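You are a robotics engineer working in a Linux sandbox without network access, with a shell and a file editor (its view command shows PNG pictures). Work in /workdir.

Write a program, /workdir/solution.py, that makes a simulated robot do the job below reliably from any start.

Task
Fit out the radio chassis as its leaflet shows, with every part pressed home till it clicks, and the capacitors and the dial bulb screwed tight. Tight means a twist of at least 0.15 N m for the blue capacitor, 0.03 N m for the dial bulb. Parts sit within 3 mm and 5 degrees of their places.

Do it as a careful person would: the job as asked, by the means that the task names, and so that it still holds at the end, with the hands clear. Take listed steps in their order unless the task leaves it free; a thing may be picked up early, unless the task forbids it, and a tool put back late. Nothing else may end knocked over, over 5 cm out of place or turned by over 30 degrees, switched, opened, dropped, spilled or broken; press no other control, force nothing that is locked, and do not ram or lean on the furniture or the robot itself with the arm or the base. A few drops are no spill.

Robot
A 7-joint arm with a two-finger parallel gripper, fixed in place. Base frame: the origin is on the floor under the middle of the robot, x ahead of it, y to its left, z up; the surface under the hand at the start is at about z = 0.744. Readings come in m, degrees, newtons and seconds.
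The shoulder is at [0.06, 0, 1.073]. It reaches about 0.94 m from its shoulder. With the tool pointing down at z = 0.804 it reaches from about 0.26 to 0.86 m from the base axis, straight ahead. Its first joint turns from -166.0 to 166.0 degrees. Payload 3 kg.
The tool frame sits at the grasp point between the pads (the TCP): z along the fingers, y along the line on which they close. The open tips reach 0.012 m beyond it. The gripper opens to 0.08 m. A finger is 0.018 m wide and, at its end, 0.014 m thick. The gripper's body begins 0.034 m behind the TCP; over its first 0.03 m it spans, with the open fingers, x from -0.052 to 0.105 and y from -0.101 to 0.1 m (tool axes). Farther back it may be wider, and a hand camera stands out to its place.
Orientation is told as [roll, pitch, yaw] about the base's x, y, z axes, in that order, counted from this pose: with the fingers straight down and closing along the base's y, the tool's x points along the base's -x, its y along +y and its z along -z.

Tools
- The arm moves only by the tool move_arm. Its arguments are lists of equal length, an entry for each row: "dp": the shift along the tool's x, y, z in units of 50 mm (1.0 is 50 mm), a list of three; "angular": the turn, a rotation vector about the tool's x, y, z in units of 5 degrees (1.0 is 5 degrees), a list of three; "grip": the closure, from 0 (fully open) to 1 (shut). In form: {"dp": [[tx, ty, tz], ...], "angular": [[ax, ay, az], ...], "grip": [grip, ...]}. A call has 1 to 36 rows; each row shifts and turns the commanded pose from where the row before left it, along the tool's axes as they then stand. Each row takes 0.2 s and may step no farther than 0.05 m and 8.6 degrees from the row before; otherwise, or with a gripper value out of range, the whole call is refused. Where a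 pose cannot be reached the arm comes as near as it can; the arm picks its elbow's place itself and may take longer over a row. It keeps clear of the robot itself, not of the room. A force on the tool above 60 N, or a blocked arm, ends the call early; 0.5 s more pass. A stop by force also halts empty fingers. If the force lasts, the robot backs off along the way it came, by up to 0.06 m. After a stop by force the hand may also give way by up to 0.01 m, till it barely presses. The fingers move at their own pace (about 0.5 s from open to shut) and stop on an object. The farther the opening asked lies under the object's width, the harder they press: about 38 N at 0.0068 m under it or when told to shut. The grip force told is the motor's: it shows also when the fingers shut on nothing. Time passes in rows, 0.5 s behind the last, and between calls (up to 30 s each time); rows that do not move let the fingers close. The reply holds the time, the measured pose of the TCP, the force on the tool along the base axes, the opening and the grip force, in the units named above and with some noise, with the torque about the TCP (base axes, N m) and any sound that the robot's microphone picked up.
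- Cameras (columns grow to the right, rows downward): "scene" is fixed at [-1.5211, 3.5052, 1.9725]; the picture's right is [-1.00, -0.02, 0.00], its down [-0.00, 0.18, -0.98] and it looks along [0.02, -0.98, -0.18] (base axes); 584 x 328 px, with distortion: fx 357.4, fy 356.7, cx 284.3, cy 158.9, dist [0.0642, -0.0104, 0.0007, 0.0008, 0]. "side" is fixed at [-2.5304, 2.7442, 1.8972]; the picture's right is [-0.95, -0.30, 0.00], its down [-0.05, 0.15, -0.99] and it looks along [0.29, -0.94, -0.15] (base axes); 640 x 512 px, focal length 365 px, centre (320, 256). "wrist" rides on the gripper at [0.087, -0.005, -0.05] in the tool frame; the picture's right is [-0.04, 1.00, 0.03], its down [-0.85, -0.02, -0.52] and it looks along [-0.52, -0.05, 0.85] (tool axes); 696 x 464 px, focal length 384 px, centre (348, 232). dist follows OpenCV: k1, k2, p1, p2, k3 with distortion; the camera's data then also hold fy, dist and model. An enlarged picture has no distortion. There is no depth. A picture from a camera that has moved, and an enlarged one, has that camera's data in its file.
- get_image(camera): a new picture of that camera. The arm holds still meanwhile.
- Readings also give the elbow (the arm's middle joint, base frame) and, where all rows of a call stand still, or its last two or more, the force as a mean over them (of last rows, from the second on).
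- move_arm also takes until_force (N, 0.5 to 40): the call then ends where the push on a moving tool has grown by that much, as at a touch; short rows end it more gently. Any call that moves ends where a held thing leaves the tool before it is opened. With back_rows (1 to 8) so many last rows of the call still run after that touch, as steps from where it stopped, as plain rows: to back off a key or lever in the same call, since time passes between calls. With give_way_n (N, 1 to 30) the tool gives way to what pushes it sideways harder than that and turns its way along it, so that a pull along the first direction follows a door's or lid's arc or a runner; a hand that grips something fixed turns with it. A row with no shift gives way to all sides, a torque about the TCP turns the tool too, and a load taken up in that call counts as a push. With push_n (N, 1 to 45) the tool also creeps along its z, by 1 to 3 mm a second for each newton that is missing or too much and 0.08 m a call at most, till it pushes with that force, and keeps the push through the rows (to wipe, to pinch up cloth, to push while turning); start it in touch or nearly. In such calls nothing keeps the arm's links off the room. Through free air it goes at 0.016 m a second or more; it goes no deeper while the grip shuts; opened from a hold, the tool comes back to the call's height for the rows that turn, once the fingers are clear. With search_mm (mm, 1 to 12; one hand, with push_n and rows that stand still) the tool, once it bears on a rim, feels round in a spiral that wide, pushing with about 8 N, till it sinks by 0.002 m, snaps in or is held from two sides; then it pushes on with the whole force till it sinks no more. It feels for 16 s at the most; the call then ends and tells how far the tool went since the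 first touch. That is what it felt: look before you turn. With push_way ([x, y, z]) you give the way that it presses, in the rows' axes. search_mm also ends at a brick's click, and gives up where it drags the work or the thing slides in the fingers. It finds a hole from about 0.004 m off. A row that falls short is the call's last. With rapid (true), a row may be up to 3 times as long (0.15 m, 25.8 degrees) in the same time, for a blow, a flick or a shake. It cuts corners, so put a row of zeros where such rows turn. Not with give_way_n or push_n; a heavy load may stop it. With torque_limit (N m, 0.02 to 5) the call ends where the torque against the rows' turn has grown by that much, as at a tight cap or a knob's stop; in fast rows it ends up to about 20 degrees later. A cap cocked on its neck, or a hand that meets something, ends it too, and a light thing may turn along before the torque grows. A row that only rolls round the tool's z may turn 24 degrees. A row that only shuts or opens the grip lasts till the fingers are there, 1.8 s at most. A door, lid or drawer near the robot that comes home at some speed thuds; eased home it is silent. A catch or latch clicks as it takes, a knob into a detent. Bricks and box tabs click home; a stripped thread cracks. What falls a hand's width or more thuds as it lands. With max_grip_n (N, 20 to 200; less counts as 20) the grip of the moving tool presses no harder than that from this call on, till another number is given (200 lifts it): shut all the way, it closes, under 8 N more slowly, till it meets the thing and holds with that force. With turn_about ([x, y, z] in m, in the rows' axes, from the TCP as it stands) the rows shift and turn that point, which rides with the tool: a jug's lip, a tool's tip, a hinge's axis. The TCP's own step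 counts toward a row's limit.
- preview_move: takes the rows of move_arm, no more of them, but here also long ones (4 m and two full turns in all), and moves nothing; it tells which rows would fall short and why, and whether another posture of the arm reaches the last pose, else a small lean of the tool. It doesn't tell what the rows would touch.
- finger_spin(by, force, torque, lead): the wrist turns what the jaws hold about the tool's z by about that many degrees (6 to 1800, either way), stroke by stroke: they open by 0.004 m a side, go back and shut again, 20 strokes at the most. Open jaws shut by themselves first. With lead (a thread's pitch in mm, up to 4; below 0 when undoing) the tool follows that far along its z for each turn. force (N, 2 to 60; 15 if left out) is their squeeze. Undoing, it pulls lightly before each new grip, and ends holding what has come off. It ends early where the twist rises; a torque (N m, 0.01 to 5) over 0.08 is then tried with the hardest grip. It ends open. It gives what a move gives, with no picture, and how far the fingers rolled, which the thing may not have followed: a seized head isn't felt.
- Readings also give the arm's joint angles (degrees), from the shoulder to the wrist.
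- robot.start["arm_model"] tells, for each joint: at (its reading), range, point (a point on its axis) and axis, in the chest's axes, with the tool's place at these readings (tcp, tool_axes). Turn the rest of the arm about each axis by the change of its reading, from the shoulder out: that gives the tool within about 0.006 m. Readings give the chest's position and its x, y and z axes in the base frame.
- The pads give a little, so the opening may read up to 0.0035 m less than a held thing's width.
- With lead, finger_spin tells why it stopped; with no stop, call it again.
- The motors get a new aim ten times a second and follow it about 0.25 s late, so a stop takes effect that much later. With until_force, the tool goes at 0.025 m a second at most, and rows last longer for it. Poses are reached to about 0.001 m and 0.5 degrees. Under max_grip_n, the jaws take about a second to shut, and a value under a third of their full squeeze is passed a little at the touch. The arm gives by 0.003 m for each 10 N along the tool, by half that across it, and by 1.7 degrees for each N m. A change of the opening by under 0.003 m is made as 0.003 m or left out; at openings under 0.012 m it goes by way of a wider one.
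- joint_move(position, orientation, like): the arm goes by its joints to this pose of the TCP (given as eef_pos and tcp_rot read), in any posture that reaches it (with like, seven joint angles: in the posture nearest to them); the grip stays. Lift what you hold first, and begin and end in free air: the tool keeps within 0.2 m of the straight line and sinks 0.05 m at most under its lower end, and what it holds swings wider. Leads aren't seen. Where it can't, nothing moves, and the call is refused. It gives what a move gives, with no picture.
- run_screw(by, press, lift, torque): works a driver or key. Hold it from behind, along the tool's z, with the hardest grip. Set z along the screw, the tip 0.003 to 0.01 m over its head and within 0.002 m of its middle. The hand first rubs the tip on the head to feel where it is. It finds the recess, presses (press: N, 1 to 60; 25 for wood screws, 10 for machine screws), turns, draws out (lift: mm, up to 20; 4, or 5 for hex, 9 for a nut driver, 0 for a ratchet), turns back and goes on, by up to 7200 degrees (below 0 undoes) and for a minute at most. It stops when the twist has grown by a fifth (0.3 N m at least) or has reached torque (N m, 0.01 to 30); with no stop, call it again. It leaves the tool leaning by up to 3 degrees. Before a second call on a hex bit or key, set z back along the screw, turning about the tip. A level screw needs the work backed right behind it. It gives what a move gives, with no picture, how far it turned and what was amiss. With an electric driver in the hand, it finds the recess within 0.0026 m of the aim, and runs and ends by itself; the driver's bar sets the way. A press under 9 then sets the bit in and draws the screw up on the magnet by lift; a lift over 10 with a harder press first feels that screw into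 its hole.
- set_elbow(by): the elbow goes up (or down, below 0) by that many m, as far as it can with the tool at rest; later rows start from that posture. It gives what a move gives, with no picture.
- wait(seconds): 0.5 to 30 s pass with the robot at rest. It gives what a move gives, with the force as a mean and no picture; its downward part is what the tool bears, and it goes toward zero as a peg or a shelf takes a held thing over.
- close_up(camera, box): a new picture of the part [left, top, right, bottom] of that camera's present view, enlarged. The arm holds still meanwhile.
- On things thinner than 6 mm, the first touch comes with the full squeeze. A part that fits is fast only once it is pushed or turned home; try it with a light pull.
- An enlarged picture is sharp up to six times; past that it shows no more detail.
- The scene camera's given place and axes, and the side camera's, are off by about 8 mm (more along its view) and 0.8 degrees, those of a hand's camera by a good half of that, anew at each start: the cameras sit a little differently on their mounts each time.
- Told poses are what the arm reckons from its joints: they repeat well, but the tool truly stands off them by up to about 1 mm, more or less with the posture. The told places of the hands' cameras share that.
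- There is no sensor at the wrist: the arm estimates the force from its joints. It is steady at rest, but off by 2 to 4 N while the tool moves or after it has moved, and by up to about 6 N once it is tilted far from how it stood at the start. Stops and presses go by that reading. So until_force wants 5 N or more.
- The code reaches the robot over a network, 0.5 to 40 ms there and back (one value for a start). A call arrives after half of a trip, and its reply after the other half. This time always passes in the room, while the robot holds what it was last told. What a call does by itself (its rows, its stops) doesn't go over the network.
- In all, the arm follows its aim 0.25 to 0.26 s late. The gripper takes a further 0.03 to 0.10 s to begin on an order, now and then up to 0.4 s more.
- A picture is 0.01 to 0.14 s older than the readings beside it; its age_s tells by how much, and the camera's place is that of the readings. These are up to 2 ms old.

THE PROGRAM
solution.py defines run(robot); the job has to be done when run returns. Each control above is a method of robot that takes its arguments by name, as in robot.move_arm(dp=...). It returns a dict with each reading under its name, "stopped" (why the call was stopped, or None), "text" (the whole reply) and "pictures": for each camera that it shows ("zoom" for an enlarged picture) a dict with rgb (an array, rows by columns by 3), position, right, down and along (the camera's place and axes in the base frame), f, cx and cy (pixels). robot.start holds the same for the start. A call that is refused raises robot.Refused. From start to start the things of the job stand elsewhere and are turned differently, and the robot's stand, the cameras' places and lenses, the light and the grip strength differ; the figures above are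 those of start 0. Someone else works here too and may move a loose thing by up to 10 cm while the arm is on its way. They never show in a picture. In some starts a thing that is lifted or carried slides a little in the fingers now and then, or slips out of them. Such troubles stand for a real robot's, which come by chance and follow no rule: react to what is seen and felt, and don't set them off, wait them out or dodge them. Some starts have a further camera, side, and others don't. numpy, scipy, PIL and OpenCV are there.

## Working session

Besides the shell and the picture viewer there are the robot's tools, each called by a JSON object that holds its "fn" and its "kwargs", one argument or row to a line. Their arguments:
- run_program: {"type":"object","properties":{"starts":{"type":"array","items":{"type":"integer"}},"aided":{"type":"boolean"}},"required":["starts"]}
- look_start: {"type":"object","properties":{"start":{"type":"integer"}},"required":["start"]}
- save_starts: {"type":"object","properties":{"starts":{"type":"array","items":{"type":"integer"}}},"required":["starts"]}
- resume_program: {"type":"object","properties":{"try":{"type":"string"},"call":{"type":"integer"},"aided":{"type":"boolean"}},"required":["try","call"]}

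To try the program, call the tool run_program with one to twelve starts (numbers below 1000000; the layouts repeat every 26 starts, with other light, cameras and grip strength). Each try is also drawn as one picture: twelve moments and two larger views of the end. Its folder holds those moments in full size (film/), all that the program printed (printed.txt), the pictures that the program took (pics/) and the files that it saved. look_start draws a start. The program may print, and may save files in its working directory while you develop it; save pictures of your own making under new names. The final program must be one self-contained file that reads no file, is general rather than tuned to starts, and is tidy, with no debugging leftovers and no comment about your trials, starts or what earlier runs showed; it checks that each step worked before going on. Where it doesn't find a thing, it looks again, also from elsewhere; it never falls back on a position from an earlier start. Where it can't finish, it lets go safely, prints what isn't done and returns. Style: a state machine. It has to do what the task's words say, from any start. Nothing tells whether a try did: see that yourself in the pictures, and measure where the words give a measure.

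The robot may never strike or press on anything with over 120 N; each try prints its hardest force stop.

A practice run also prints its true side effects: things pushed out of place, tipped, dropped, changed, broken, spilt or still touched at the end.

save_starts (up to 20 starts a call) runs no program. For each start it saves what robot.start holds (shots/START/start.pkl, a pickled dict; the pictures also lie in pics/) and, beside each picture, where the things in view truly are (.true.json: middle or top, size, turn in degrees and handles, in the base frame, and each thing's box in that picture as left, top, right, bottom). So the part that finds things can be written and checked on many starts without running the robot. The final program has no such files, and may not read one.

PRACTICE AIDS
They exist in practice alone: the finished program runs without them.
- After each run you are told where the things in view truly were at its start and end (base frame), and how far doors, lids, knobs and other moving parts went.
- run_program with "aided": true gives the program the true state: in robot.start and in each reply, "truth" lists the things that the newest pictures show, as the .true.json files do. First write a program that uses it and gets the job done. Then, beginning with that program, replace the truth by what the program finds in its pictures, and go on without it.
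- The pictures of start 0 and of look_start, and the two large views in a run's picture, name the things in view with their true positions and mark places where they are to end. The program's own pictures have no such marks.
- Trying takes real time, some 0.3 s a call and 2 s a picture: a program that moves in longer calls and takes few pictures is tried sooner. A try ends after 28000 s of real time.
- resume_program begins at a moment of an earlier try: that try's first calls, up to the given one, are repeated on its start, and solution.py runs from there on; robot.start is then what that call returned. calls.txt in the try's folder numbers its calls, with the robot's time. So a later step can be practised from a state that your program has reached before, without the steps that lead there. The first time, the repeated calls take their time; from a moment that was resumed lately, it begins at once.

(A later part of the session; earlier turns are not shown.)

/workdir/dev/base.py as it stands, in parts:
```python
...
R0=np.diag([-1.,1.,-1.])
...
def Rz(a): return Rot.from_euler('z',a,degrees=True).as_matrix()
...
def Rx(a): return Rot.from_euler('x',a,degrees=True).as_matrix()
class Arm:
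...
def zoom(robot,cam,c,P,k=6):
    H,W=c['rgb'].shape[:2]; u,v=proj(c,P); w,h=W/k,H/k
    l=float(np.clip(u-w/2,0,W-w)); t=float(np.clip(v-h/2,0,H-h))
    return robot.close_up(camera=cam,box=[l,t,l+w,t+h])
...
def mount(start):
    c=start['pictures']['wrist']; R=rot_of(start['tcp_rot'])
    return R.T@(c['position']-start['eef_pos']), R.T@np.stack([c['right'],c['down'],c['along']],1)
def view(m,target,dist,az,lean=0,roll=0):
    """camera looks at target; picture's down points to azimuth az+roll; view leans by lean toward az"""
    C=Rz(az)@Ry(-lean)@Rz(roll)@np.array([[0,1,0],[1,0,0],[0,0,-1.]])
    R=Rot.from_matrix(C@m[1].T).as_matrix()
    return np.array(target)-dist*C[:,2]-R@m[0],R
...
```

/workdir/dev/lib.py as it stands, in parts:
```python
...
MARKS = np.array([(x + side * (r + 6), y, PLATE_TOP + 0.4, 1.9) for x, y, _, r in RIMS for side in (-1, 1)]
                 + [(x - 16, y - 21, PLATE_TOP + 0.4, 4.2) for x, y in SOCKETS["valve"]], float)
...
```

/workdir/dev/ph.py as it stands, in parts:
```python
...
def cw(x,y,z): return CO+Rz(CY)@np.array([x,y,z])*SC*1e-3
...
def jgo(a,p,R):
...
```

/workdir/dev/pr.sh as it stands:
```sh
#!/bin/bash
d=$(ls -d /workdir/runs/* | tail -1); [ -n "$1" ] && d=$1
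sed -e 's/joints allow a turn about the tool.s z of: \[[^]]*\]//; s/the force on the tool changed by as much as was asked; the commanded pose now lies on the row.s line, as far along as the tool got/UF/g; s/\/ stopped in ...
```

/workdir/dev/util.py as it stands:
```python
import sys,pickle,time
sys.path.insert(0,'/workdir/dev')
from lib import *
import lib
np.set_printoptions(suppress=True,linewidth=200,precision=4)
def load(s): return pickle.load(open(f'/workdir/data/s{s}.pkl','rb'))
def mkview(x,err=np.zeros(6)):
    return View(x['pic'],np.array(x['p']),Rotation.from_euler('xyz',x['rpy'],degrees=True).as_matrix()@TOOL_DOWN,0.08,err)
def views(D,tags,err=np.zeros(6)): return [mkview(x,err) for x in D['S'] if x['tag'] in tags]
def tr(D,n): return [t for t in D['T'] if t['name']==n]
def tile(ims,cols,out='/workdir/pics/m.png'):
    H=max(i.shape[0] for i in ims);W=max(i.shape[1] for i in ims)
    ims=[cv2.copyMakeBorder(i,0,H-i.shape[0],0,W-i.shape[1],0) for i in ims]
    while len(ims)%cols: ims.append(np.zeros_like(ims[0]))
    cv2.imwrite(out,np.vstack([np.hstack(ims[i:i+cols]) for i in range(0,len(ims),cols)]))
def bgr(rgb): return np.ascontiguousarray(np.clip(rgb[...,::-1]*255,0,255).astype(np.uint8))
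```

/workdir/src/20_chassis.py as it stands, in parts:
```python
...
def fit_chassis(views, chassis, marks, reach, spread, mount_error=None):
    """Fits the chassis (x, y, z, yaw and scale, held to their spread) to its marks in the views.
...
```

```bash
cd /workdir && dev/pr.sh
```

```text
   jgo 3 3 [-11.  -9. -11. 159.  81.  38.  46.] dev 0.3 1.5
down [ 0.4541 -0.0951  0.7611] [ 1.000e-01  4.480e+01 -1.389e+02] F [2.4, 0.8, 0.9] T [0.0, 0.26, 0.16] w 0.044 0.0 | None | 
close [ 0.4541 -0.0951  0.7612] [ 1.000e-01  4.480e+01 -1.389e+02] F [2.5, 0.8, 1.1] T [0.01, 0.3, 0.14] w 0.0254 37.8 | None | mean force: [2.42, 0.82, 1.05] / 
lift [ 0.4539 -0.0957  0.9211] [  -0.4   45.  -139.3] F [2.6, 0.7, -0.4] T [-0.09, 0.24, 0.06] w 0.0 26.5 | stopped in row 6: the held thing left the tool; the commanded pose is now the measured one |  / heard: thud / stopped in row 6: the held thing left the tool; the commanded pose is now the measured one
   jgo 1 5 [-18.  -6. -10. 154.  71.  45.   7.] dev 5.2 2.7
   jgo 2 5 [-25.  -3.  -8. 150.  63.  52. -32.] dev 10.4 1.7
   jgo 3 5 [-32.   0.  -6. 145.  54.  59. -72.] dev 15.0 1.6
   jgo 4 5 [ -39.    4.   -4.  141.   45.   65. -111.] dev 3.2 1.7
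   jgo 5 5 [ -46.    7.   -2.  136.   36.   72. -150.] dev 6.8 1.6
    over blue capacitor [0.326, -0.221, 0.758] 90 -46.0 [0.74, 0.776]
set [ 0.3995 -0.2232  0.7936] [  0.2 -45.1  79.8] F [1.6, 0.1, 0.0] T [-0.01, 0.12, 0.13] w 0.0 27.0 | None | 
open [ 0.3995 -0.2232  0.7936] [  0.2 -45.1  79.8] F [1.8, 0.0, 0.0] T [0.02, 0.14, 0.17] w 0.0445 0.1 | None | mean force: [1.72, 0.01, -0.02] / 
    stood blue capacitor [0.326, -0.221, 0.758] 90 -46.0 [0.74, 0.776]
    top blue capacitor [0.326, -0.221, 0.758] 90 -46.0 [0.74, 0.776]
close [ 0.4    -0.22    0.7979] [ 0.1  0.  80. ] F [1.0, 0.6, 0.8] T [-0.09, 0.13, -0.06] w 0.0 29.4 | None | mean force: [0.96, 0.54, 0.85] / 
   jgo 3 3 [ -8.  13.   0. 122.  -0.  45.  -8.] dev 0.4 1.5
in [ 0.6228 -0.0759  0.8329] [0.  0.1 0.2] F [0.9, 0.7, 1.1] T [-0.15, 0.09, -0.05] w 0.0 29.5 | None | 
in [ 0.6235 -0.0761  0.8118] [0.  0.  0.2] F [1.6, 0.3, 1.7] T [-0.11, 0.14, 0.0] w 0.0 29.5 | None | 
in [ 0.6233 -0.0761  0.8089] [0.  0.1 0.2] F [1.0, 0.5, 2.7] T [-0.09, 0.14, 0.02] w 0.0 29.7 | stopped in row 7: UF |  
push [ 0.6234 -0.0761  0.8089] [0.  0.  0.2] F [0.8, 0.7, 9.6] T [-0.12, 0.21, 0.02] w 0.0 29.6 | None | mean force: [-0.57, 0.73, 9.28] / 
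spin [ 0.623  -0.0762  0.8089] [0.  0.1 0.2] F [1.5, 0.3, 1.9] T [-0.08, 0.16, 0.01] w 0.0 29.6 | the jaws are shut, and hold nothing | mean force: [2.15, 0.4, 3.12] / fingers rolled: 0.0 / strokes: 0 / stopped: the jaws are shut, and hold nothing
spin [ 0.6231 -0.0762  0.8089] [0.  0.1 0.2] F [1.7, 0.4, 1.7] T [-0.09, 0.15, 0.01] w 0.0 29.9 | the jaws are shut, and hold nothing | mean force: [1.71, 0.31, 1.68] / fingers rolled: 0.0 / strokes: 0 / stopped: the jaws are shut, and hold nothing
spin [ 0.6231 -0.0762  0.8089] [0.  0.  0.2] F [1.7, 0.3, 1.7] T [-0.09, 0.15, 0.01] w 0.0 29.1 | the jaws are shut, and hold nothing | mean force: [1.7, 0.3, 1.68] / fingers rolled: 0.0 / strokes: 0 / stopped: the jaws are shut, and hold nothing
   jgo 1 1 [ 36. -10.  -0. 157. -33.  71. -25.] dev 2.1 2.0
down [0.3338 0.0833 0.761 ] [ 0.2 45.1 83. ] F [0.8, 2.2, 0.9] T [-0.28, 0.08, 0.13] w 0.0475 0.1 | None | 
close [0.3336 0.0828 0.7608] [ 0.2 45.1 83. ] F [0.8, 2.0, 0.8] T [-0.28, 0.15, 0.14] w 0.0298 37.8 | None | mean force: [0.76, 2.06, 0.88] / 
lift [0.3331 0.0825 0.8831] [ 0.1 44.6 83.1] F [-0.3, 0.8, -0.7] T [-0.29, -0.09, 0.0] w 0.0 29.7 | stopped in row 5: the held thing left the tool; the commanded pose is now the measured one |  / stopped in row 5: the held thing left the tool; the commanded pose is now the measured one
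   jgo 1 3 [  5.  -0.   3. 151. -11.  67. -65.] dev 14.2 2.8
   jgo 2 3 [ -22.    4.    2.  144.   12.   69. -108.] dev 5.0 1.9
   jgo 3 3 [ -49.    8.    2.  137.   36.   71. -151.] dev 2.5 1.7
    over blue capacitor [0.326, -0.221, 0.758] 90 -46.0 [0.74, 0.776]
set [ 0.4002 -0.2215  0.786 ] [  0.3 -45.   79.7] F [0.8, 0.6, -0.2] T [0.07, 0.08, 0.04] w 0.0 29.7 | None | 
open [ 0.4003 -0.2214  0.7857] [  0.3 -45.   79.7] F [0.9, 0.7, 0.2] T [0.03, 0.08, 0.04] w 0.0475 0.0 | None | mean force: [0.87, 0.66, 0.13] / 
    stood blue capacitor [0.326, -0.221, 0.758] 90 -46.0 [0.74, 0.776]
    top blue capacitor [0.326, -0.221, 0.758] 90 -46.0 [0.74, 0.776]
close [ 0.4    -0.2199  0.7902] [-0.1 -0.2 80.2] F [1.0, 1.0, 1.9] T [-0.23, 0.08, -0.02] w 0.0 27.0 | None | mean force: [1.03, 1.09, 1.86] / 
   jgo 1 3 [ -9.  -8. -12. 148.  -4.  40. -71.] dev 4.0 1.6
   jgo 2 3 [ -2.  -2.  -6. 142.  -2.  40. -33.] dev 6.1 1.6
   jgo 3 3 [  5.   4.  -0. 137.   0.  40.   5.] dev 6.2 1.6
in [0.5572 0.0455 0.825 ] [ 0.1 -0.1  0.1] F [1.3, 0.8, 2.4] T [-0.02, 0.01, 0.02] w 0.0 26.6 | None | 
in [0.5576 0.0456 0.8088] [ 0.1 -0.1  0.1] F [1.1, 0.8, 2.8] T [-0.07, 0.13, 0.05] w 0.0 26.5 | stopped in row 20: UF |  
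in [0.5575 0.0455 0.8088] [ 0.  -0.1  0.1] F [0.8, 0.8, 2.5] T [-0.07, 0.11, 0.04] w 0.0 26.6 | stopped in row 3: UF |  
push [0.5576 0.0457 0.8088] [0.  0.  0.1] F [-12.4, -0.9, 41.3] T [0.26, 0.64, -0.01] w 0.0 27.0 | None | mean force: [-10.84, -0.34, 35.01] / 
```

{"fn": "run_program", "kwargs": {
  "starts": [0,26,52],
  "aided": true
}}

```text
start 0: the program ran to its end; ended at 188 s after 94 calls; force stops 0; side effects: none; picture: runs/012_start0/film.png
truly, at the start (base frame, m): radio chassis middle [0.62, -0.012, 0.793], turned -87.0 degrees; gold valve middle [0.763, 0.106, 0.76], turned -32.0 degrees; grey valve middle [0.785, 0.258, 0.76], turned -124.0 degrees; screening can middle [0.841, -0.391, 0.76], turned -166.0 degrees; screening can middle [0.796, -0.159, 0.76], turned 119.0 degrees; screening can middle [0.808, -0.281, 0.76], turned -112.0 degrees; blue capacitor middle [0.595, -0.441, 0.758], turned 78.0 degrees; blue capacitor middle [0.468, -0.083, 0.758], turned -139.0 degrees; dial bulb middle [0.439, -0.382, 0.751], turned 152.0 degrees; white fuse middle [0.664, -0.266, 0.772], turned 95.0 degrees; black aerial rod middle [0.715, -0.262, 0.772], turned 95.0 degrees; parts holder middle [0.613, -0.27, 0.759], turned -85.0 degrees
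truly, at the end (base frame, m): radio chassis middle [0.621, -0.012, 0.793], turned -88.0 degrees; gold valve middle [0.763, 0.106, 0.76], turned -32.0 degrees; grey valve middle [0.785, 0.258, 0.76], turned -124.0 degrees; small glass valve middle [0.524, 0.195, 0.78], turned 4.0 degrees; screening can middle [0.841, -0.391, 0.76], turned -166.0 degrees; screening can middle [0.796, -0.159, 0.76], turned 119.0 degrees; screening can middle [0.808, -0.281, 0.76], turned -112.0 degrees; copper coil middle [0.558, 0.045, 0.82], turned 180.0 degrees; copper coil middle [0.76, 0.012, 0.76], turned 158.0 degrees; blue capacitor middle [0.623, -0.076, 0.824], turned -118.0 degrees; white fuse middle [0.664, -0.266, 0.772], turned 95.0 degrees; black aerial rod middle [0.715, -0.262, 0.772], turned 95.0 degrees; valve holder middle [0.624, 0.226, 0.752], turned -88.0 degrees; parts holder middle [0.613, -0.27, 0.759], turned -85.0 degrees; radio leaflet middle [0.93, -0.005, 0.883], turned -85.0 degrees
en [ 0.4001 -0.2213  0.7894] [  0.  -44.9  80. ] F [1.8, 0.7, 1.8] T [-0.12, 0.28, 0.21] w 0.0478 0.0 | None | mean force: [1.78, 0.53, 1.66] / joints allow a turn about the tool's z of: [290.0, -50.0]
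    stood copper coil [0.4, -0.22, 0.775] 0 -101.0 [0.745, 0.805]
    top copper coil [0.4, -0.22, 0.775] 0 -101.0 [0.745, 0.805]
close [ 0.399  -0.2201  0.7896] [-0.1  0.  79.8] F [0.4, 0.3, 1.7] T [-0.04, 0.04, 0.01] w 0.0301 38.3 | None | mean force: [0.41, 0.22, 1.93] / joints allow a turn about the tool's z of: [280.0, -140.0]
   jgo 1 3 [ -9.  -8. -12. 148.  -5.  40. -70.] dev 3.9 1.6
   jgo 2 3 [ -2.  -2.  -6. 142.  -2.  40. -32.] dev 6.0 1.6
   jgo 3 3 [  5.   4.  -0. 137.   0.  40.   5.] dev 6.3 1.6
    hover copper coil [0.557, 0.045, 0.831] 0 180.0 [0.801, 0.861]
in [0.5575 0.0454 0.8357] [0.  0.  0.3] F [0.4, 0.6, 4.5] T [-0.17, 0.2, 0.18] w 0.0301 38.0 | stopped in row 14: the force on the tool changed by as much as was asked; the commanded pose now lies on the row's line, as far along as the tool got | joints allow a turn about the tool's z of: [150.0, -260.0] / stopped in row 14: the force on the tool changed by as much as was asked; the commanded pose now lies on the row's line, as far along as the tool got
in [0.5574 0.0453 0.8358] [0.  0.  0.3] F [1.4, 0.8, 2.0] T [-0.18, 0.16, 0.17] w 0.0301 37.8 | stopped in row 3: the force on the tool changed by as much as was asked; the commanded pose now lies on the row's line, as far along as the tool got | joints allow a turn about the tool's z of: [150.0, -260.0] / stopped in row 3: the force on the tool changed by as much as was asked; the commanded pose now lies on the row's line, as far along as the tool got
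in [0.5575 0.0453 0.8358] [0.  0.  0.3] F [1.2, 0.8, 2.1] T [-0.18, 0.16, 0.2] w 0.0301 38.0 | stopped in row 4: the force on the tool changed by as much as was asked; the commanded pose now lies on the row's line, as far along as the tool got | joints allow a turn about the tool's z of: [150.0, -260.0] / stopped in row 4: the force on the tool changed by as much as was asked; the commanded pose now lies on the row's line, as far along as the tool got
    in copper coil [0.557, 0.045, 0.821] 0 180.0 [0.791, 0.851]
push [0.5588 0.0453 0.8332] [ 0.  -0.8  0.3] F [-6.4, 0.1, 36.7] T [-0.25, 0.21, 0.09] w 0.0301 37.7 | None | mean force: [-7.28, -0.08, 32.29] / joints allow a turn about the tool's z of: [160.0, -260.0] / heard: snap
    left copper coil [0.558, 0.045, 0.82] 0 180.0 [0.79, 0.85]

start 26: the program ran to its end; ended at 189 s after 95 calls; force stops 0; side effects: none; picture: runs/012_start26/film.png
truly, at the start (base frame, m): radio chassis middle [0.62, -0.012, 0.793], turned -87.0 degrees; red valve middle [0.452, 0.068, 0.76], turned 167.0 degrees; gold valve middle [0.762, 0.104, 0.76], turned -32.0 degrees; grey valve middle [0.785, 0.256, 0.76], turned -124.0 degrees; screening can middle [0.841, -0.391, 0.76], turned -166.0 degrees; screening can middle [0.796, -0.159, 0.76], turned 119.0 degrees; screening can middle [0.808, -0.281, 0.76], turned -112.0 degrees; copper coil middle [0.76, 0.012, 0.76], turned 158.0 degrees; blue capacitor middle [0.595, -0.441, 0.758], turned 78.0 degrees; blue capacitor middle [0.468, -0.083, 0.758], turned -139.0 degrees; dial bulb middle [0.439, -0.382, 0.751], turned 152.0 degrees; white fuse middle [0.664, -0.266, 0.772], turned 95.0 degrees; black aerial rod middle [0.715, -0.262, 0.772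], turned 95.0 degrees; parts holder middle [0.613, -0.27, 0.759], turned -85.0 degrees
truly, at the end (base frame, m): radio chassis middle [0.622, -0.014, 0.793], turned -89.0 degrees; gold valve middle [0.762, 0.104, 0.76], turned -32.0 degrees; grey valve middle [0.785, 0.256, 0.76], turned -124.0 degrees; small glass valve middle [0.524, 0.195, 0.78], turned 4.0 degrees; screening can middle [0.841, -0.391, 0.76], turned -166.0 degrees; screening can middle [0.796, -0.159, 0.76], turned 119.0 degrees; screening can middle [0.808, -0.281, 0.76], turned -112.0 degrees; copper coil middle [0.562, 0.045, 0.82], turned 179.0 degrees; copper coil middle [0.76, 0.012, 0.76], turned 158.0 degrees; blue capacitor middle [0.623, -0.078, 0.824], turned -120.0 degrees; white fuse middle [0.664, -0.266, 0.772], turned 95.0 degrees; black aerial rod middle [0.715, -0.262, 0.772], turned 95.0 degrees; valve holder middle [0.624, 0.226, 0.752], turned -88.0 degrees; letter b block middle [0.603, 0.363, 0.756], turned -95.0 degrees; parts holder middle [0.613, -0.27, 0.759], turned -85.0 degrees; radio leaflet middle [0.93, -0.005, 0.883], turned -85.0 degrees
0.7887] [  0.1 -44.9  79.9] F [2.7, -1.0, 0.4] T [0.11, 0.41, 0.0] w 0.0477 0.1 | None | mean force: [2.67, -0.98, 0.35] / joints allow a turn about the tool's z of: [290.0, -50.0]
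    stood copper coil [0.4, -0.22, 0.775] 0 -100.0 [0.745, 0.805]
    top copper coil [0.4, -0.22, 0.775] 0 -100.0 [0.745, 0.805]
close [ 0.3998 -0.2203  0.7899] [ 0.  -0.1 80.2] F [1.3, -0.2, 0.0] T [-0.02, 0.35, -0.09] w 0.0301 40.5 | None | mean force: [1.33, -0.31, -0.09] / joints allow a turn about the tool's z of: [280.0, -140.0]
   jgo 1 3 [ -8.  -8. -13. 148.  -4.  40. -70.] dev 3.7 1.6
   jgo 2 3 [ -1.  -2.  -6. 142.  -2.  40. -33.] dev 5.8 1.8
   jgo 3 3 [  5.   4.  -0. 137.   0.  40.   5.] dev 5.8 1.6
    hover copper coil [0.557, 0.045, 0.831] 0 179.0 [0.801, 0.861]
in [0.5574 0.0456 0.8362] [ 0.1  0.1 -0.2] F [1.6, -0.1, 0.5] T [-0.07, 0.4, -0.01] w 0.0301 39.8 | stopped in row 12: the force on the tool changed by as much as was asked; the commanded pose now lies on the row's line, as far along as the tool got | joints allow a turn about the tool's z of: [150.0, -260.0] / stopped in row 12: the force on the tool changed by as much as was asked; the commanded pose now lies on the row's line, as far along as the tool got
in [0.5575 0.0456 0.8362] [ 0.1  0.1 -0.2] F [1.2, -0.3, 1.0] T [-0.05, 0.41, -0.01] w 0.0301 39.8 | stopped in row 4: the force on the tool changed by as much as was asked; the commanded pose now lies on the row's line, as far along as the tool got | joints allow a turn about the tool's z of: [150.0, -260.0] / stopped in row 4: the force on the tool changed by as much as was asked; the commanded pose now lies on the row's line, as far along as the tool got
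in [0.5576 0.0457 0.8362] [ 0.1  0.1 -0.2] F [1.3, -0.2, 1.2] T [-0.05, 0.42, -0.02] w 0.0301 40.0 | stopped in row 3: the force on the tool changed by as much as was asked; the commanded pose now lies on the row's line, as far along as the tool got | joints allow a turn about the tool's z of: [150.0, -260.0] / stopped in row 3: the force on the tool changed by as much as was asked; the commanded pose now lies on the row's line, as far along as the tool got
    in copper coil [0.558, 0.046, 0.821] 0 179.0 [0.791, 0.851]
push [0.561  0.0457 0.8347] [ 0.2 -0.9 -0.2] F [-6.6, -0.5, 38.9] T [-0.24, 0.36, 0.09] w 0.0301 40.0 | None | mean force: [-5.51, -0.18, 31.61] / joints allow a turn about the tool's z of: [160.0, -260.0] / heard: snap
    left copper coil [0.562, 0.045, 0.82] 0 179.0 [0.79, 0.85]

start 52: the program ran to its end; ended at 191 s after 93 calls; force stops 0; side effects: none; picture: runs/012_start52/film.png
truly, at the start (base frame, m): radio chassis middle [0.62, -0.012, 0.793], turned -87.0 degrees; red valve middle [0.451, 0.068, 0.76], turned 167.0 degrees; gold valve middle [0.763, 0.105, 0.76], turned -32.0 degrees; grey valve middle [0.785, 0.257, 0.76], turned -124.0 degrees; small glass valve middle [0.524, 0.195, 0.78], turned 4.0 degrees; screening can middle [0.841, -0.391, 0.76], turned -166.0 degrees; screening can middle [0.796, -0.159, 0.76], turned 119.0 degrees; screening can middle [0.808, -0.281, 0.76], turned -112.0 degrees; copper coil middle [0.76, 0.012, 0.76], turned 158.0 degrees; blue capacitor middle [0.595, -0.441, 0.758], turned 78.0 degrees; blue capacitor middle [0.468, -0.083, 0.758], turned -139.0 degrees; dial bulb middle [0.439, -0.382, 0.751], turned 152.0 degrees; white fuse middle [0.664, -0.266, 0.772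], turned 95.0 degrees; black aerial rod middle [0.715, -0.262, 0.772], turned 95.0 degrees; parts holder middle [0.613, -0.27, 0.759], turned -85.0 degrees
truly, at the end (base frame, m): radio chassis middle [0.619, -0.012, 0.793], turned -88.0 degrees; red valve middle [0.451, 0.068, 0.76], turned 167.0 degrees; gold valve middle [0.763, 0.105, 0.76], turned -32.0 degrees; grey valve middle [0.785, 0.257, 0.76], turned -124.0 degrees; small glass valve middle [0.524, 0.195, 0.78], turned 4.0 degrees; small glass valve middle [0.467, 0.314, 0.754], turned 96.0 degrees; small glass valve middle [0.542, 0.326, 0.754], turned 120.0 degrees; screening can middle [0.841, -0.391, 0.76], turned -166.0 degrees; screening can middle [0.796, -0.159, 0.76], turned 119.0 degrees; screening can middle [0.808, -0.281, 0.76], turned -112.0 degrees; copper coil middle [0.557, 0.046, 0.82], turned -180.0 degrees; copper coil middle [0.76, 0.012, 0.76], turned 158.0 degrees; blue capacitor middle [0.622, -0.076, 0.824], turned -118.0 degrees; white fuse middle [0.664, -0.266, 0.772], turned 95.0 degrees; black aerial rod middle [0.715, -0.262, 0.772], turned 95.0 degrees; valve holder middle [0.624, 0.226, 0.752], turned -88.0 degrees
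997 -0.2216  0.7891] [  0.  -45.1  80. ] F [0.0, 0.6, 2.6] T [-0.23, -0.34, -0.37] w 0.0477 0.1 | None | mean force: [-0.09, 0.53, 2.6] / joints allow a turn about the tool's z of: [290.0, -50.0]
    stood copper coil [0.4, -0.221, 0.775] 0 -100.0 [0.745, 0.805]
    top copper coil [0.4, -0.221, 0.775] 0 -100.0 [0.745, 0.805]
close [ 0.4    -0.2199  0.7891] [ 0.1 -0.1 79.8] F [0.5, -0.3, 0.7] T [-0.04, 0.11, -0.14] w 0.03 55.3 | None | mean force: [0.41, -0.36, 0.97] / joints allow a turn about the tool's z of: [280.0, -140.0]
   jgo 1 3 [ -9.  -8. -12. 148.  -4.  40. -70.] dev 3.9 1.6
   jgo 2 3 [ -2.  -2.  -6. 142.  -2.  40. -32.] dev 6.1 1.7
   jgo 3 3 [  5.   4.  -0. 137.   0.  40.   5.] dev 6.3 1.6
    hover copper coil [0.557, 0.046, 0.832] 0 -180.0 [0.802, 0.862]
in [0.5574 0.0458 0.8356] [0.1 0.1 0.2] F [1.4, 0.5, 2.7] T [-0.02, 0.11, -0.11] w 0.03 55.2 | stopped in row 13: the force on the tool changed by as much as was asked; the commanded pose now lies on the row's line, as far along as the tool got | joints allow a turn about the tool's z of: [150.0, -260.0] / stopped in row 13: the force on the tool changed by as much as was asked; the commanded pose now lies on the row's line, as far along as the tool got
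in [0.5574 0.0458 0.8356] [0.1 0.1 0.2] F [1.7, 0.5, 1.5] T [-0.02, 0.09, -0.13] w 0.03 54.9 | stopped in row 3: the force on the tool changed by as much as was asked; the commanded pose now lies on the row's line, as far along as the tool got | joints allow a turn about the tool's z of: [150.0, -260.0] / stopped in row 3: the force on the tool changed by as much as was asked; the commanded pose now lies on the row's line, as far along as the tool got
in [0.5575 0.0458 0.8356] [0.1 0.1 0.2] F [1.3, 0.6, 1.8] T [-0.02, 0.07, -0.11] w 0.03 55.3 | stopped in row 4: the force on the tool changed by as much as was asked; the commanded pose now lies on the row's line, as far along as the tool got | joints allow a turn about the tool's z of: [150.0, -260.0] / stopped in row 4: the force on the tool changed by as much as was asked; the commanded pose now lies on the row's line, as far along as the tool got
    in copper coil [0.557, 0.046, 0.821] 0 -180.0 [0.791, 0.851]
push [0.5572 0.0456 0.8344] [ 0.  -0.4  0.2] F [-18.1, -1.4, 44.2] T [-0.1, 0.02, -0.09] w 0.03 54.9 | None | mean force: [-10.82, -0.43, 33.22] / joints allow a turn about the tool's z of: [160.0, -260.0] / heard: snap
    left copper coil [0.557, 0.046, 0.82] 0 -180.0 [0.79, 0.85]
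```

```bash
cd /workdir && for d in $(ls -d runs/* | tail -3); do echo $d; grep -c "left the tool" $d/printed.txt; grep "^lift" $d/printed.txt | cut -c1-170; done
```

```text
runs/012_start0
0
lift [ 0.4532 -0.0954  0.9216] [-1.000e-01  4.490e+01 -1.391e+02] F [2.3, 1.1, -0.3] T [-0.06, 0.27, 0.02] w 0.0254 38.0 | None | joints allow a turn about the tool's z o
lift [0.3341 0.0835 0.9218] [ 0.  45.1 82.8] F [-0.7, 0.8, 0.4] T [-0.27, -0.22, -0.03] w 0.0298 37.8 | None | joints allow a turn about the tool's z of: [140.0, -180.0]
runs/012_start26
0
lift [ 0.4536 -0.0957  0.9213] [-1.000e-01  4.500e+01 -1.389e+02] F [1.1, 0.1, -1.3] T [-0.09, 0.38, -0.23] w 0.0257 39.4 | None | joints allow a turn about the tool's z 
lift [0.3336 0.0828 0.9213] [ 0.  45.  82.8] F [0.2, 1.5, -2.7] T [-0.31, 0.24, 0.08] w 0.0298 39.8 | None | joints allow a turn about the tool's z of: [140.0, -180.0]
runs/012_start52
0
lift [ 0.4531 -0.0954  0.9211] [  -0.3   44.9 -139. ] F [0.1, -0.7, 2.0] T [-0.1, -0.02, -0.36] w 0.0255 54.9 | None | joints allow a turn about the tool's z of: [70.0, -
lift [0.3336 0.0825 0.9212] [ 0.3 44.9 83.2] F [0.7, 1.0, 0.3] T [-0.2, 0.06, 0.01] w 0.0296 54.9 | None | joints allow a turn about the tool's z of: [140.0, -180.0]
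```

```bash
cd /workdir && sed -i 's/\\\]\/\/; s\/the force/\\]\/\/g; s\/the force/' dev/pr.sh; for s in 0 26 52; do dev/pr.sh runs/012_start$s | grep -v jgo | sed -n '/hover blue/,/left blue/p' | sed 's/joints allow[^]]*\]//'; echo; done
```

```text
    hover blue capacitor [0.623, -0.076, 0.835] 0 -180.0 [0.801, 0.869]
in [ 0.6229 -0.0757  0.8466] [ 0.  -0.1 -0.2] F [0.9, 1.2, 1.9] T [-0.17, 0.03, 0.01] w 0.0262 37.6 | stopped in row 11: UF |  
in [ 0.6229 -0.0757  0.8466] [ 0.  -0.1 -0.2] F [0.9, 1.1, 2.2] T [-0.16, 0.01, 0.01] w 0.0262 38.0 | stopped in row 4: UF |  
in [ 0.6229 -0.0757  0.8466] [ 0.  -0.1 -0.2] F [1.1, 1.2, 2.1] T [-0.15, 0.04, 0.02] w 0.0262 37.7 | stopped in row 4: UF |  
    in blue capacitor [0.623, -0.076, 0.828] 0 -180.0 [0.794, 0.861]
push [ 0.623  -0.0757  0.8465] [ 0.  -0.2 -0.2] F [-2.7, 1.6, 10.1] T [-0.16, 0.1, 0.0] w 0.0262 37.8 | None | mean force: [-2.3, 1.57, 9.34] / 
spin [ 0.6231 -0.0758  0.8447] [-0.2  0.   0.1] F [0.1, 0.4, 1.0] T [-0.05, -0.09, -0.01] w 0.0413 0.0 | None | mean force: [0.04, 0.49, 0.95] / fingers rolled: 360.0 / strokes: 4
    spun blue capacitor [0.623, -0.076, 0.826] 0 -179.0 [0.792, 0.86]
spin [ 0.6228 -0.0757  0.8433] [-0.8 -0.1  0.2] F [1.0, 1.0, 1.1] T [-0.12, 0.18, -0.12] w 0.0413 0.0 | None | mean force: [1.04, 1.05, 1.15] / fingers rolled: 360.0 / strokes: 4
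    spun blue capacitor [0.623, -0.076, 0.825] 0 -179.0 [0.791, 0.859]
spin [ 0.623  -0.0763  0.8416] [ -0.5  -0.8 -74.9] F [0.8, 0.4, 1.6] T [-0.06, 0.08, 0.03] w 0.0413 0.1 | the twist at the wrist rose to the torque asked for | mean force: [0.75, 0.36, 1.52] / fingers rolled: 272.0 / strokes: 4 / stopped: the twist at the wrist rose to the torque asked for
    spun blue capacitor [0.623, -0.076, 0.824] 0 -118.0 [0.79, 0.857]
    left blue capacitor [0.623, -0.076, 0.824] 0 -118.0 [0.79, 0.857]

    hover blue capacitor [0.623, -0.076, 0.835] 0 -180.0 [0.801, 0.869]
in [ 0.6226 -0.076   0.8463] [0.  0.1 0.1] F [-1.0, -0.1, -0.6] T [0.13, 0.14, 0.01] w 0.0264 39.9 | stopped in row 8: UF |  
in [ 0.6234 -0.0759  0.8463] [0.  0.1 0.1] F [0.1, -0.2, 0.3] T [0.07, 0.15, -0.04] w 0.0264 39.8 | stopped in row 3: UF |  
in [ 0.6234 -0.0759  0.8463] [0.  0.1 0.1] F [0.0, -0.4, 0.2] T [0.08, 0.12, -0.05] w 0.0264 39.7 | stopped in row 4: UF |  
    in blue capacitor [0.623, -0.076, 0.828] 0 -180.0 [0.794, 0.861]
push [ 0.6236 -0.076   0.8462] [0.  0.  0.1] F [-1.3, -0.7, 9.9] T [0.12, 0.24, -0.03] w 0.0264 39.7 | None | mean force: [-1.56, -0.4, 8.48] / 
spin [ 0.6227 -0.0758  0.8447] [-0.1 -0.1 -0.3] F [0.3, 0.4, 0.7] T [-0.03, 0.26, -0.01] w 0.0412 0.1 | None | mean force: [0.21, 0.3, 0.52] / fingers rolled: 360.0 / strokes: 4
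    spun blue capacitor [0.623, -0.076, 0.826] 0 180.0 [0.792, 0.86]
spin [ 0.6216 -0.0765  0.8438] [-0.6 -0.8 -0.3] F [0.5, -0.7, -0.5] T [0.07, 0.29, 0.02] w 0.0412 0.1 | None | mean force: [0.59, -0.66, -0.49] / fingers rolled: 360.0 / strokes: 4
    spun blue capacitor [0.622, -0.077, 0.825] 0 180.0 [0.791, 0.859]
spin [ 0.621  -0.0764  0.8429] [  0.   -0.5 -78.3] F [0.4, 0.3, -1.0] T [-0.08, 0.21, 0.02] w 0.0412 0.1 | the twist at the wrist rose to the torque asked for | mean force: [0.31, 0.53, -1.04] / fingers rolled: 283.0 / strokes: 4 / stopped: the twist at the wrist rose to the torque asked for
    spun blue capacitor [0.621, -0.077, 0.824] 0 -120.0 [0.79, 0.857]
    left blue capacitor [0.621, -0.077, 0.824] 0 -120.0 [0.79, 0.857]

    hover blue capacitor [0.622, -0.075, 0.835] 0 -180.0 [0.801, 0.869]
in [ 0.6227 -0.0759  0.846 ] [-0.1 -0.1  0. ] F [-1.7, -0.6, 1.5] T [0.05, -0.01, 0.02] w 0.0262 55.4 | stopped in row 9: UF |  
in [ 0.6227 -0.0759  0.846 ] [ 0.  -0.1  0. ] F [-0.4, -0.6, 1.6] T [0.04, -0.03, 0.04] w 0.0262 55.5 | stopped in row 5: UF |  
in [ 0.6227 -0.0759  0.846 ] [ 0.  -0.1  0.1] F [-0.4, -0.7, 1.9] T [0.05, -0.06, 0.05] w 0.0262 54.8 | stopped in row 4: UF |  
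    in blue capacitor [0.622, -0.076, 0.828] 0 -180.0 [0.794, 0.861]
push [ 0.6227 -0.0758  0.846 ] [ 0.  -0.1  0.1] F [-3.2, -0.2, 8.3] T [0.07, 0.0, 0.05] w 0.0262 55.1 | None | mean force: [-3.13, -0.28, 8.71] / 
spin [ 0.6208 -0.0759  0.845 ] [-0.3 -0.3  0. ] F [1.4, 0.3, 1.9] T [-0.08, 0.17, -0.19] w 0.0412 0.1 | None | mean force: [1.3, 0.42, 1.9] / fingers rolled: 360.0 / strokes: 4
    spun blue capacitor [0.622, -0.076, 0.826] 0 180.0 [0.792, 0.86]
spin [ 0.6218 -0.0758  0.8439] [-0.5 -0.7 -0.6] F [1.1, 0.2, 0.7] T [-0.11, 0.03, -0.09] w 0.0412 0.0 | None | mean force: [1.06, 0.42, 0.8] / fingers rolled: 360.0 / strokes: 4
    spun blue capacitor [0.622, -0.076, 0.825] 0 179.0 [0.791, 0.859]
spin [ 0.6218 -0.0758  0.8433] [ -0.1  -1.1 -70.7] F [0.5, 0.6, 0.8] T [-0.07, -0.02, -0.03] w 0.0412 0.0 | the twist at the wrist rose to the torque asked for | mean force: [0.52, 0.62, 0.74] / fingers rolled: 272.0 / strokes: 4 / stopped: the twist at the wrist rose to the torque asked for
    spun blue capacitor [0.622, -0.076, 0.824] 0 -118.0 [0.79, 0.857]
    left blue capacitor [0.622, -0.076, 0.824] 0 -118.0 [0.79, 0.857]
```

```bash
cd /workdir
python3 - <<'P'
import sys; sys.path.insert(0,'dev')
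from util import *
L=pickle.load(open('runs/012_start0/log.pkl','rb')); print([l['tag'] for l in L])
ims=[np.ascontiguousarray(l['pic']['rgb'][...,::-1]) for l in L if l['tag'] in('held','over','hover')]
tile(ims,3)
L=pickle.load(open('runs/011_start0/log.pkl','rb'))
for l in L: print(l['tag'],[(t['centre'],t['tilt']) for t in l['truth'] if 'coil' in t['name']])
P
```

```text
['held', 'over', 'stood', 'top', 'hover', 'in', 'spun', 'spun', 'spun', 'left', 'held', 'over', 'stood', 'top', 'hover', 'in', 'left']
held [([0.332, 0.068, 0.76], 90)]
over [([0.332, 0.068, 0.76], 90)]
stood [([0.332, 0.068, 0.76], 90)]
top []
hover [([0.76, 0.012, 0.76], 90)]
in []
spun []
spun []
spun []
left [([0.76, 0.012, 0.76], 90)]
held [([0.316, 0.093, 0.76], 90)]
over [([0.316, 0.093, 0.76], 90)]
stood [([0.316, 0.093, 0.76], 90)]
top []
hover []
in []
left []
```

View /workdir/pics/m.png

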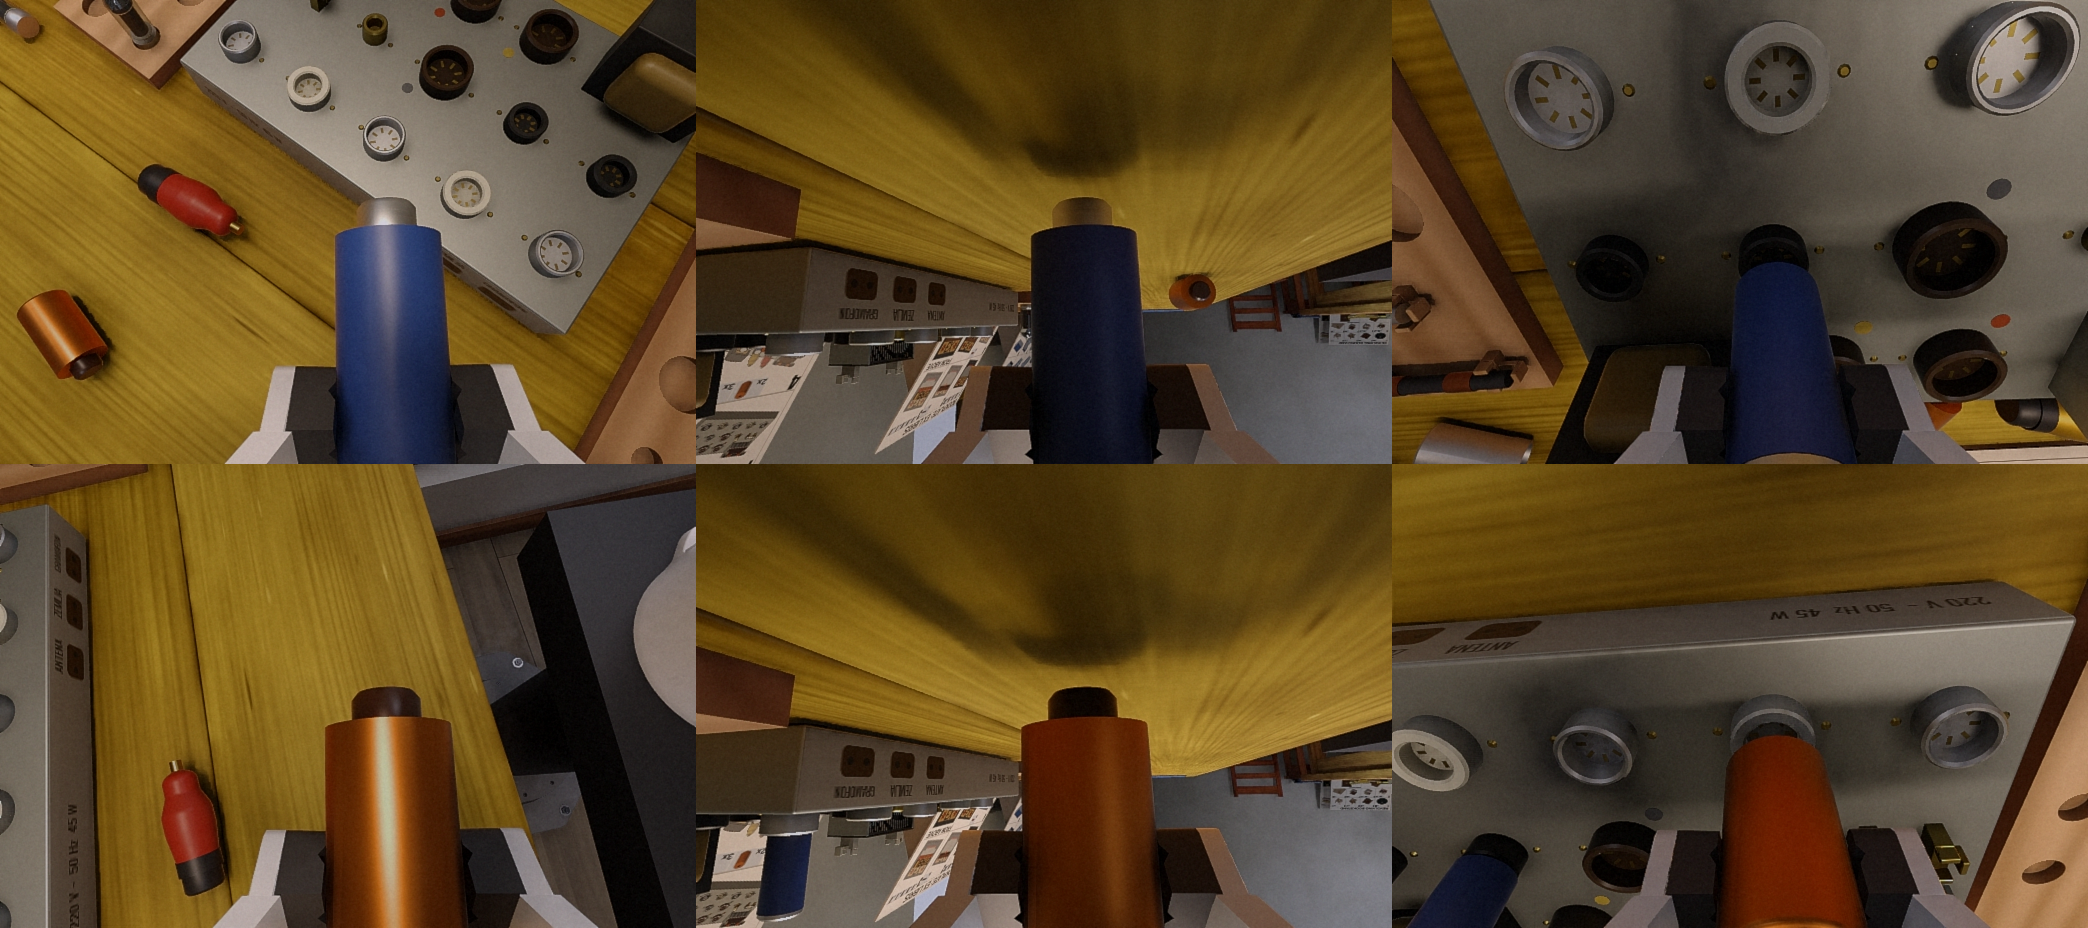

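```bash
cd /workdir && cat > dev/p2.py <<'P'
def run(robot):
    a=Arm(robot); m=mount(robot.start); S=[]
    def shot(tag,t,dist,az,lean,k):
        jgo(a,*view(m,t,dist,az,lean)); d=robot.wait(seconds=0.5); w=robot.get_image(camera='wrist')['pictures']['wrist']
        S.append(dict(tag=tag+'w',pic=w,p=d['eef_pos'],rpy=d['tcp_rot']))
        S.append(dict(tag=tag,pic=zoom(robot,'wrist',w,t,k)['pictures']['zoom'],p=d['eef_pos'],rpy=d['tcp_rot']))
    for tag,t,k in (('fuse',cw(-115,0,55),5),('rod',cw(-105,64,90),3),('trafo',cw(117,64,70),3),('cradle',np.array([0.69,-0.264,0.768]),3),('sock',cw(-30,-32,50),2.5)):
        for az,lean in ((2.5,0),(2.5,50),(92.5,50),(-87.5,50)):
            if tag=='cradle' and az>80: continue
            shot(tag,t,0.25,az,lean,k)
    H=[]
    sc=robot.start['pictures']['scene']
    for R in (R0,Rz(-90)@R0,Rz(90)@R0,Rx(80)@R0):
        p=np.array([0.55,0.1,1.25]); jgo(a,p,R); d=robot.wait(seconds=0.5)
        H.append(dict(pic=zoom(robot,'scene',sc,p-0.08*R[:,2],9)['pictures']['zoom'],p=d['eef_pos'],rpy=d['tcp_rot']))
    pickle.dump(dict(S=S,H=H),open('log.pkl','wb'))
P
cat dev/base.py dev/ph.py dev/p2.py > solution.py
```

```text
(no output)
```

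{"fn": "run_program", "kwargs": {
  "starts": [0],
  "aided": true
}}

```text
start 0: the program crashed; ended at 56 s after 50 calls; force stops 0; side effects: none; picture: runs/013_start0/film.png
truly, at the start (base frame, m): radio chassis middle [0.62, -0.012, 0.793], turned -87.0 degrees; gold valve middle [0.763, 0.106, 0.76], turned -32.0 degrees; grey valve middle [0.785, 0.258, 0.76], turned -124.0 degrees; screening can middle [0.841, -0.391, 0.76], turned -166.0 degrees; screening can middle [0.796, -0.159, 0.76], turned 119.0 degrees; screening can middle [0.808, -0.281, 0.76], turned -112.0 degrees; blue capacitor middle [0.595, -0.441, 0.758], turned 78.0 degrees; blue capacitor middle [0.468, -0.083, 0.758], turned -139.0 degrees; dial bulb middle [0.439, -0.382, 0.751], turned 152.0 degrees; white fuse middle [0.664, -0.266, 0.772], turned 95.0 degrees; black aerial rod middle [0.715, -0.262, 0.772], turned 95.0 degrees; parts holder middle [0.613, -0.27, 0.759], turned -85.0 degrees
truly, at the end (base frame, m): radio chassis middle [0.62, -0.012, 0.793], turned -87.0 degrees; red valve middle [0.452, 0.067, 0.76], turned 167.0 degrees; gold valve middle [0.763, 0.106, 0.76], turned -32.0 degrees; grey valve middle [0.785, 0.258, 0.76], turned -124.0 degrees; small glass valve middle [0.524, 0.195, 0.78], turned 4.0 degrees; screening can middle [0.841, -0.391, 0.76], turned -166.0 degrees; screening can middle [0.796, -0.159, 0.76], turned 119.0 degrees; screening can middle [0.808, -0.281, 0.76], turned -112.0 degrees; copper coil middle [0.76, 0.012, 0.76], turned 158.0 degrees; blue capacitor middle [0.595, -0.441, 0.758], turned 78.0 degrees; blue capacitor middle [0.468, -0.083, 0.758], turned -139.0 degrees; dial bulb middle [0.439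, -0.382, 0.751], turned 152.0 degrees; valve holder middle [0.624, 0.226, 0.752], turned -88.0 degrees; radio leaflet middle [0.93, -0.005, 0.883], turned -85.0 degrees; star block middle [0.663, 0.455, 0.756], turned -84.0 degrees
   jgo 1 2 [  6.   5. -27. 106. -11.  80. -15.] dev 2.8 2.5
   jgo 2 2 [ 8. 39. -0. 76.  5. 96.  4.] dev 0.3 2.4
   jgo 1 2 [  9.  17.   1. 115.  -0.  54.   8.] dev 2.1 3.7
   jgo 2 2 [ 10.  -4.   2. 154.  -5.  12.  12.] dev 2.3 1.8
   jgo 1 3 [  7.   1.  -1. 144.   4.  25. -30.] dev 4.6 2.8
   jgo 2 3 [  2.   7.  -1. 133.  14.  38. -73.] dev 4.4 1.8
   jgo 3 3 [  -3.   13.   -1.  123.   24.   51. -115.] dev 1.8 1.8
   jgo 1 5 [ 14.  17. -14. 121.  22.  51. -72.] dev 2.2 2.9
   jgo 5 5 [ 76.  33. -57. 113.  12.  53.  99.] dev 1.9 1.7
   jgo 3 3 [  9.  59.  -6.  35.   9. 117.   3.] dev 1.2 1.7
   jgo 3 3 [ 10.  -1.  -0. 142.  -2.  20.   7.] dev 2.9 1.8
   jgo 3 3 [  -2.   19.   -3.  108.   22.   59. -112.] dev 1.8 1.6
   jgo 3 5 [ 33.  27. -27. 103.  11.  59.  16.] dev 2.6 1.7
   jgo 5 5 [ 58.  33. -44.  99.   5.  59. 101.] dev 1.8 1.7
Traceback (most recent call last):
  File "solution.py", line 156, in run
    shot(tag,t,0.25,az,lean,k)
    ~~~~^^^^^^^^^^^^^^^^^^^^^^
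  File "solution.py", line 150, in shot
    jgo(a,*view(m,t,dist,az,lean)); d=robot.wait(seconds=0.5); w=robot.get_image(camera='wrist')['pictures']['wrist']
    ~~~^^^^^^^^^^^^^^^^^^^^^^^^^^^
  File "solution.py", line 132, in jgo
    assert c<4,(p,c)
           ^^^
AssertionError: (array([ 0.732581  , -0.10702029,  0.97247496]), np.float64(5.3243604326615355))
```

```bash
cd /workdir && sed -i 's/for az,lean in ((2.5,0),(2.5,50),(92.5,50),(-87.5,50)):/for az,lean in ((182.5,0),(92.5,50),(2.5,50),(-60,50)):/; s/if tag==.cradle. and az>80: continue/if tag=="cradle" and az==92.5: lean=30/' dev/p2.py && sed -i "s/^        if i==n or np.abs(np.degrees(qi).*$//" dev/ph.py && cat dev/base.py dev/ph.py dev/p2.py > solution.py
```

```text
(no output)
```

{"fn": "run_program", "kwargs": {
  "starts": [0],
  "aided": true
}}

```text
start 0: the program ran to its end; ended at 145 s after 139 calls; force stops 0; side effects: none; picture: runs/014_start0/film.png
truly, at the start (base frame, m): radio chassis middle [0.62, -0.012, 0.793], turned -87.0 degrees; gold valve middle [0.763, 0.106, 0.76], turned -32.0 degrees; grey valve middle [0.785, 0.258, 0.76], turned -124.0 degrees; screening can middle [0.841, -0.391, 0.76], turned -166.0 degrees; screening can middle [0.796, -0.159, 0.76], turned 119.0 degrees; screening can middle [0.808, -0.281, 0.76], turned -112.0 degrees; blue capacitor middle [0.595, -0.441, 0.758], turned 78.0 degrees; blue capacitor middle [0.468, -0.083, 0.758], turned -139.0 degrees; dial bulb middle [0.439, -0.382, 0.751], turned 152.0 degrees; white fuse middle [0.664, -0.266, 0.772], turned 95.0 degrees; black aerial rod middle [0.715, -0.262, 0.772], turned 95.0 degrees; parts holder middle [0.613, -0.27, 0.759], turned -85.0 degrees
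truly, at the end (base frame, m): radio chassis middle [0.62, -0.012, 0.793], turned -87.0 degrees; grey valve middle [0.785, 0.258, 0.76], turned -124.0 degrees
```

```bash
cd /workdir && cp runs/014_start0/log.pkl data/details0.pkl && cat > dev/t6.py <<'P'
from util import *
c,e=pickle.load(open('data/cal.pkl','rb'))[0]; L=pickle.load(open('data/details0.pkl','rb')); D=load(0)
V=views(D,['cal','grid','over'],e)+[mkview(x,e) for x in L['S'] if x['tag'].endswith('w')]
c,e,n=fit_chassis(V,c,MARKS,0.0015,[.02,.02,.01,.1,.03],e); print(c,e,n)
pickle.dump((c,e),open('data/cal0.pkl','wb'))
ims=[]
for x in L['S']:
    if x['tag'] in('fuse','rod','cradle'): ims.append(cv2.resize(bgr(mkview(x,e).rgb*1.3)[::-1,::-1],None,fx=.7,fy=.7,interpolation=cv2.INTER_AREA))
tile(ims,4)
ims=[np.ascontiguousarray(h['pic']['rgb'][...,::-1]) for h in L['H']]
tile(ims,2,'pics/n.png')
P
python3 dev/t6.py
```

```text
Placement(origin=array([ 0.6203, -0.0118,  0.7444]), yaw=np.float64(272.5303714303671), scale=np.float64(0.9409189159922593)) [ 0.0001  0.0049  0.0042 -0.0053  0.0061  0.0094] 564
```

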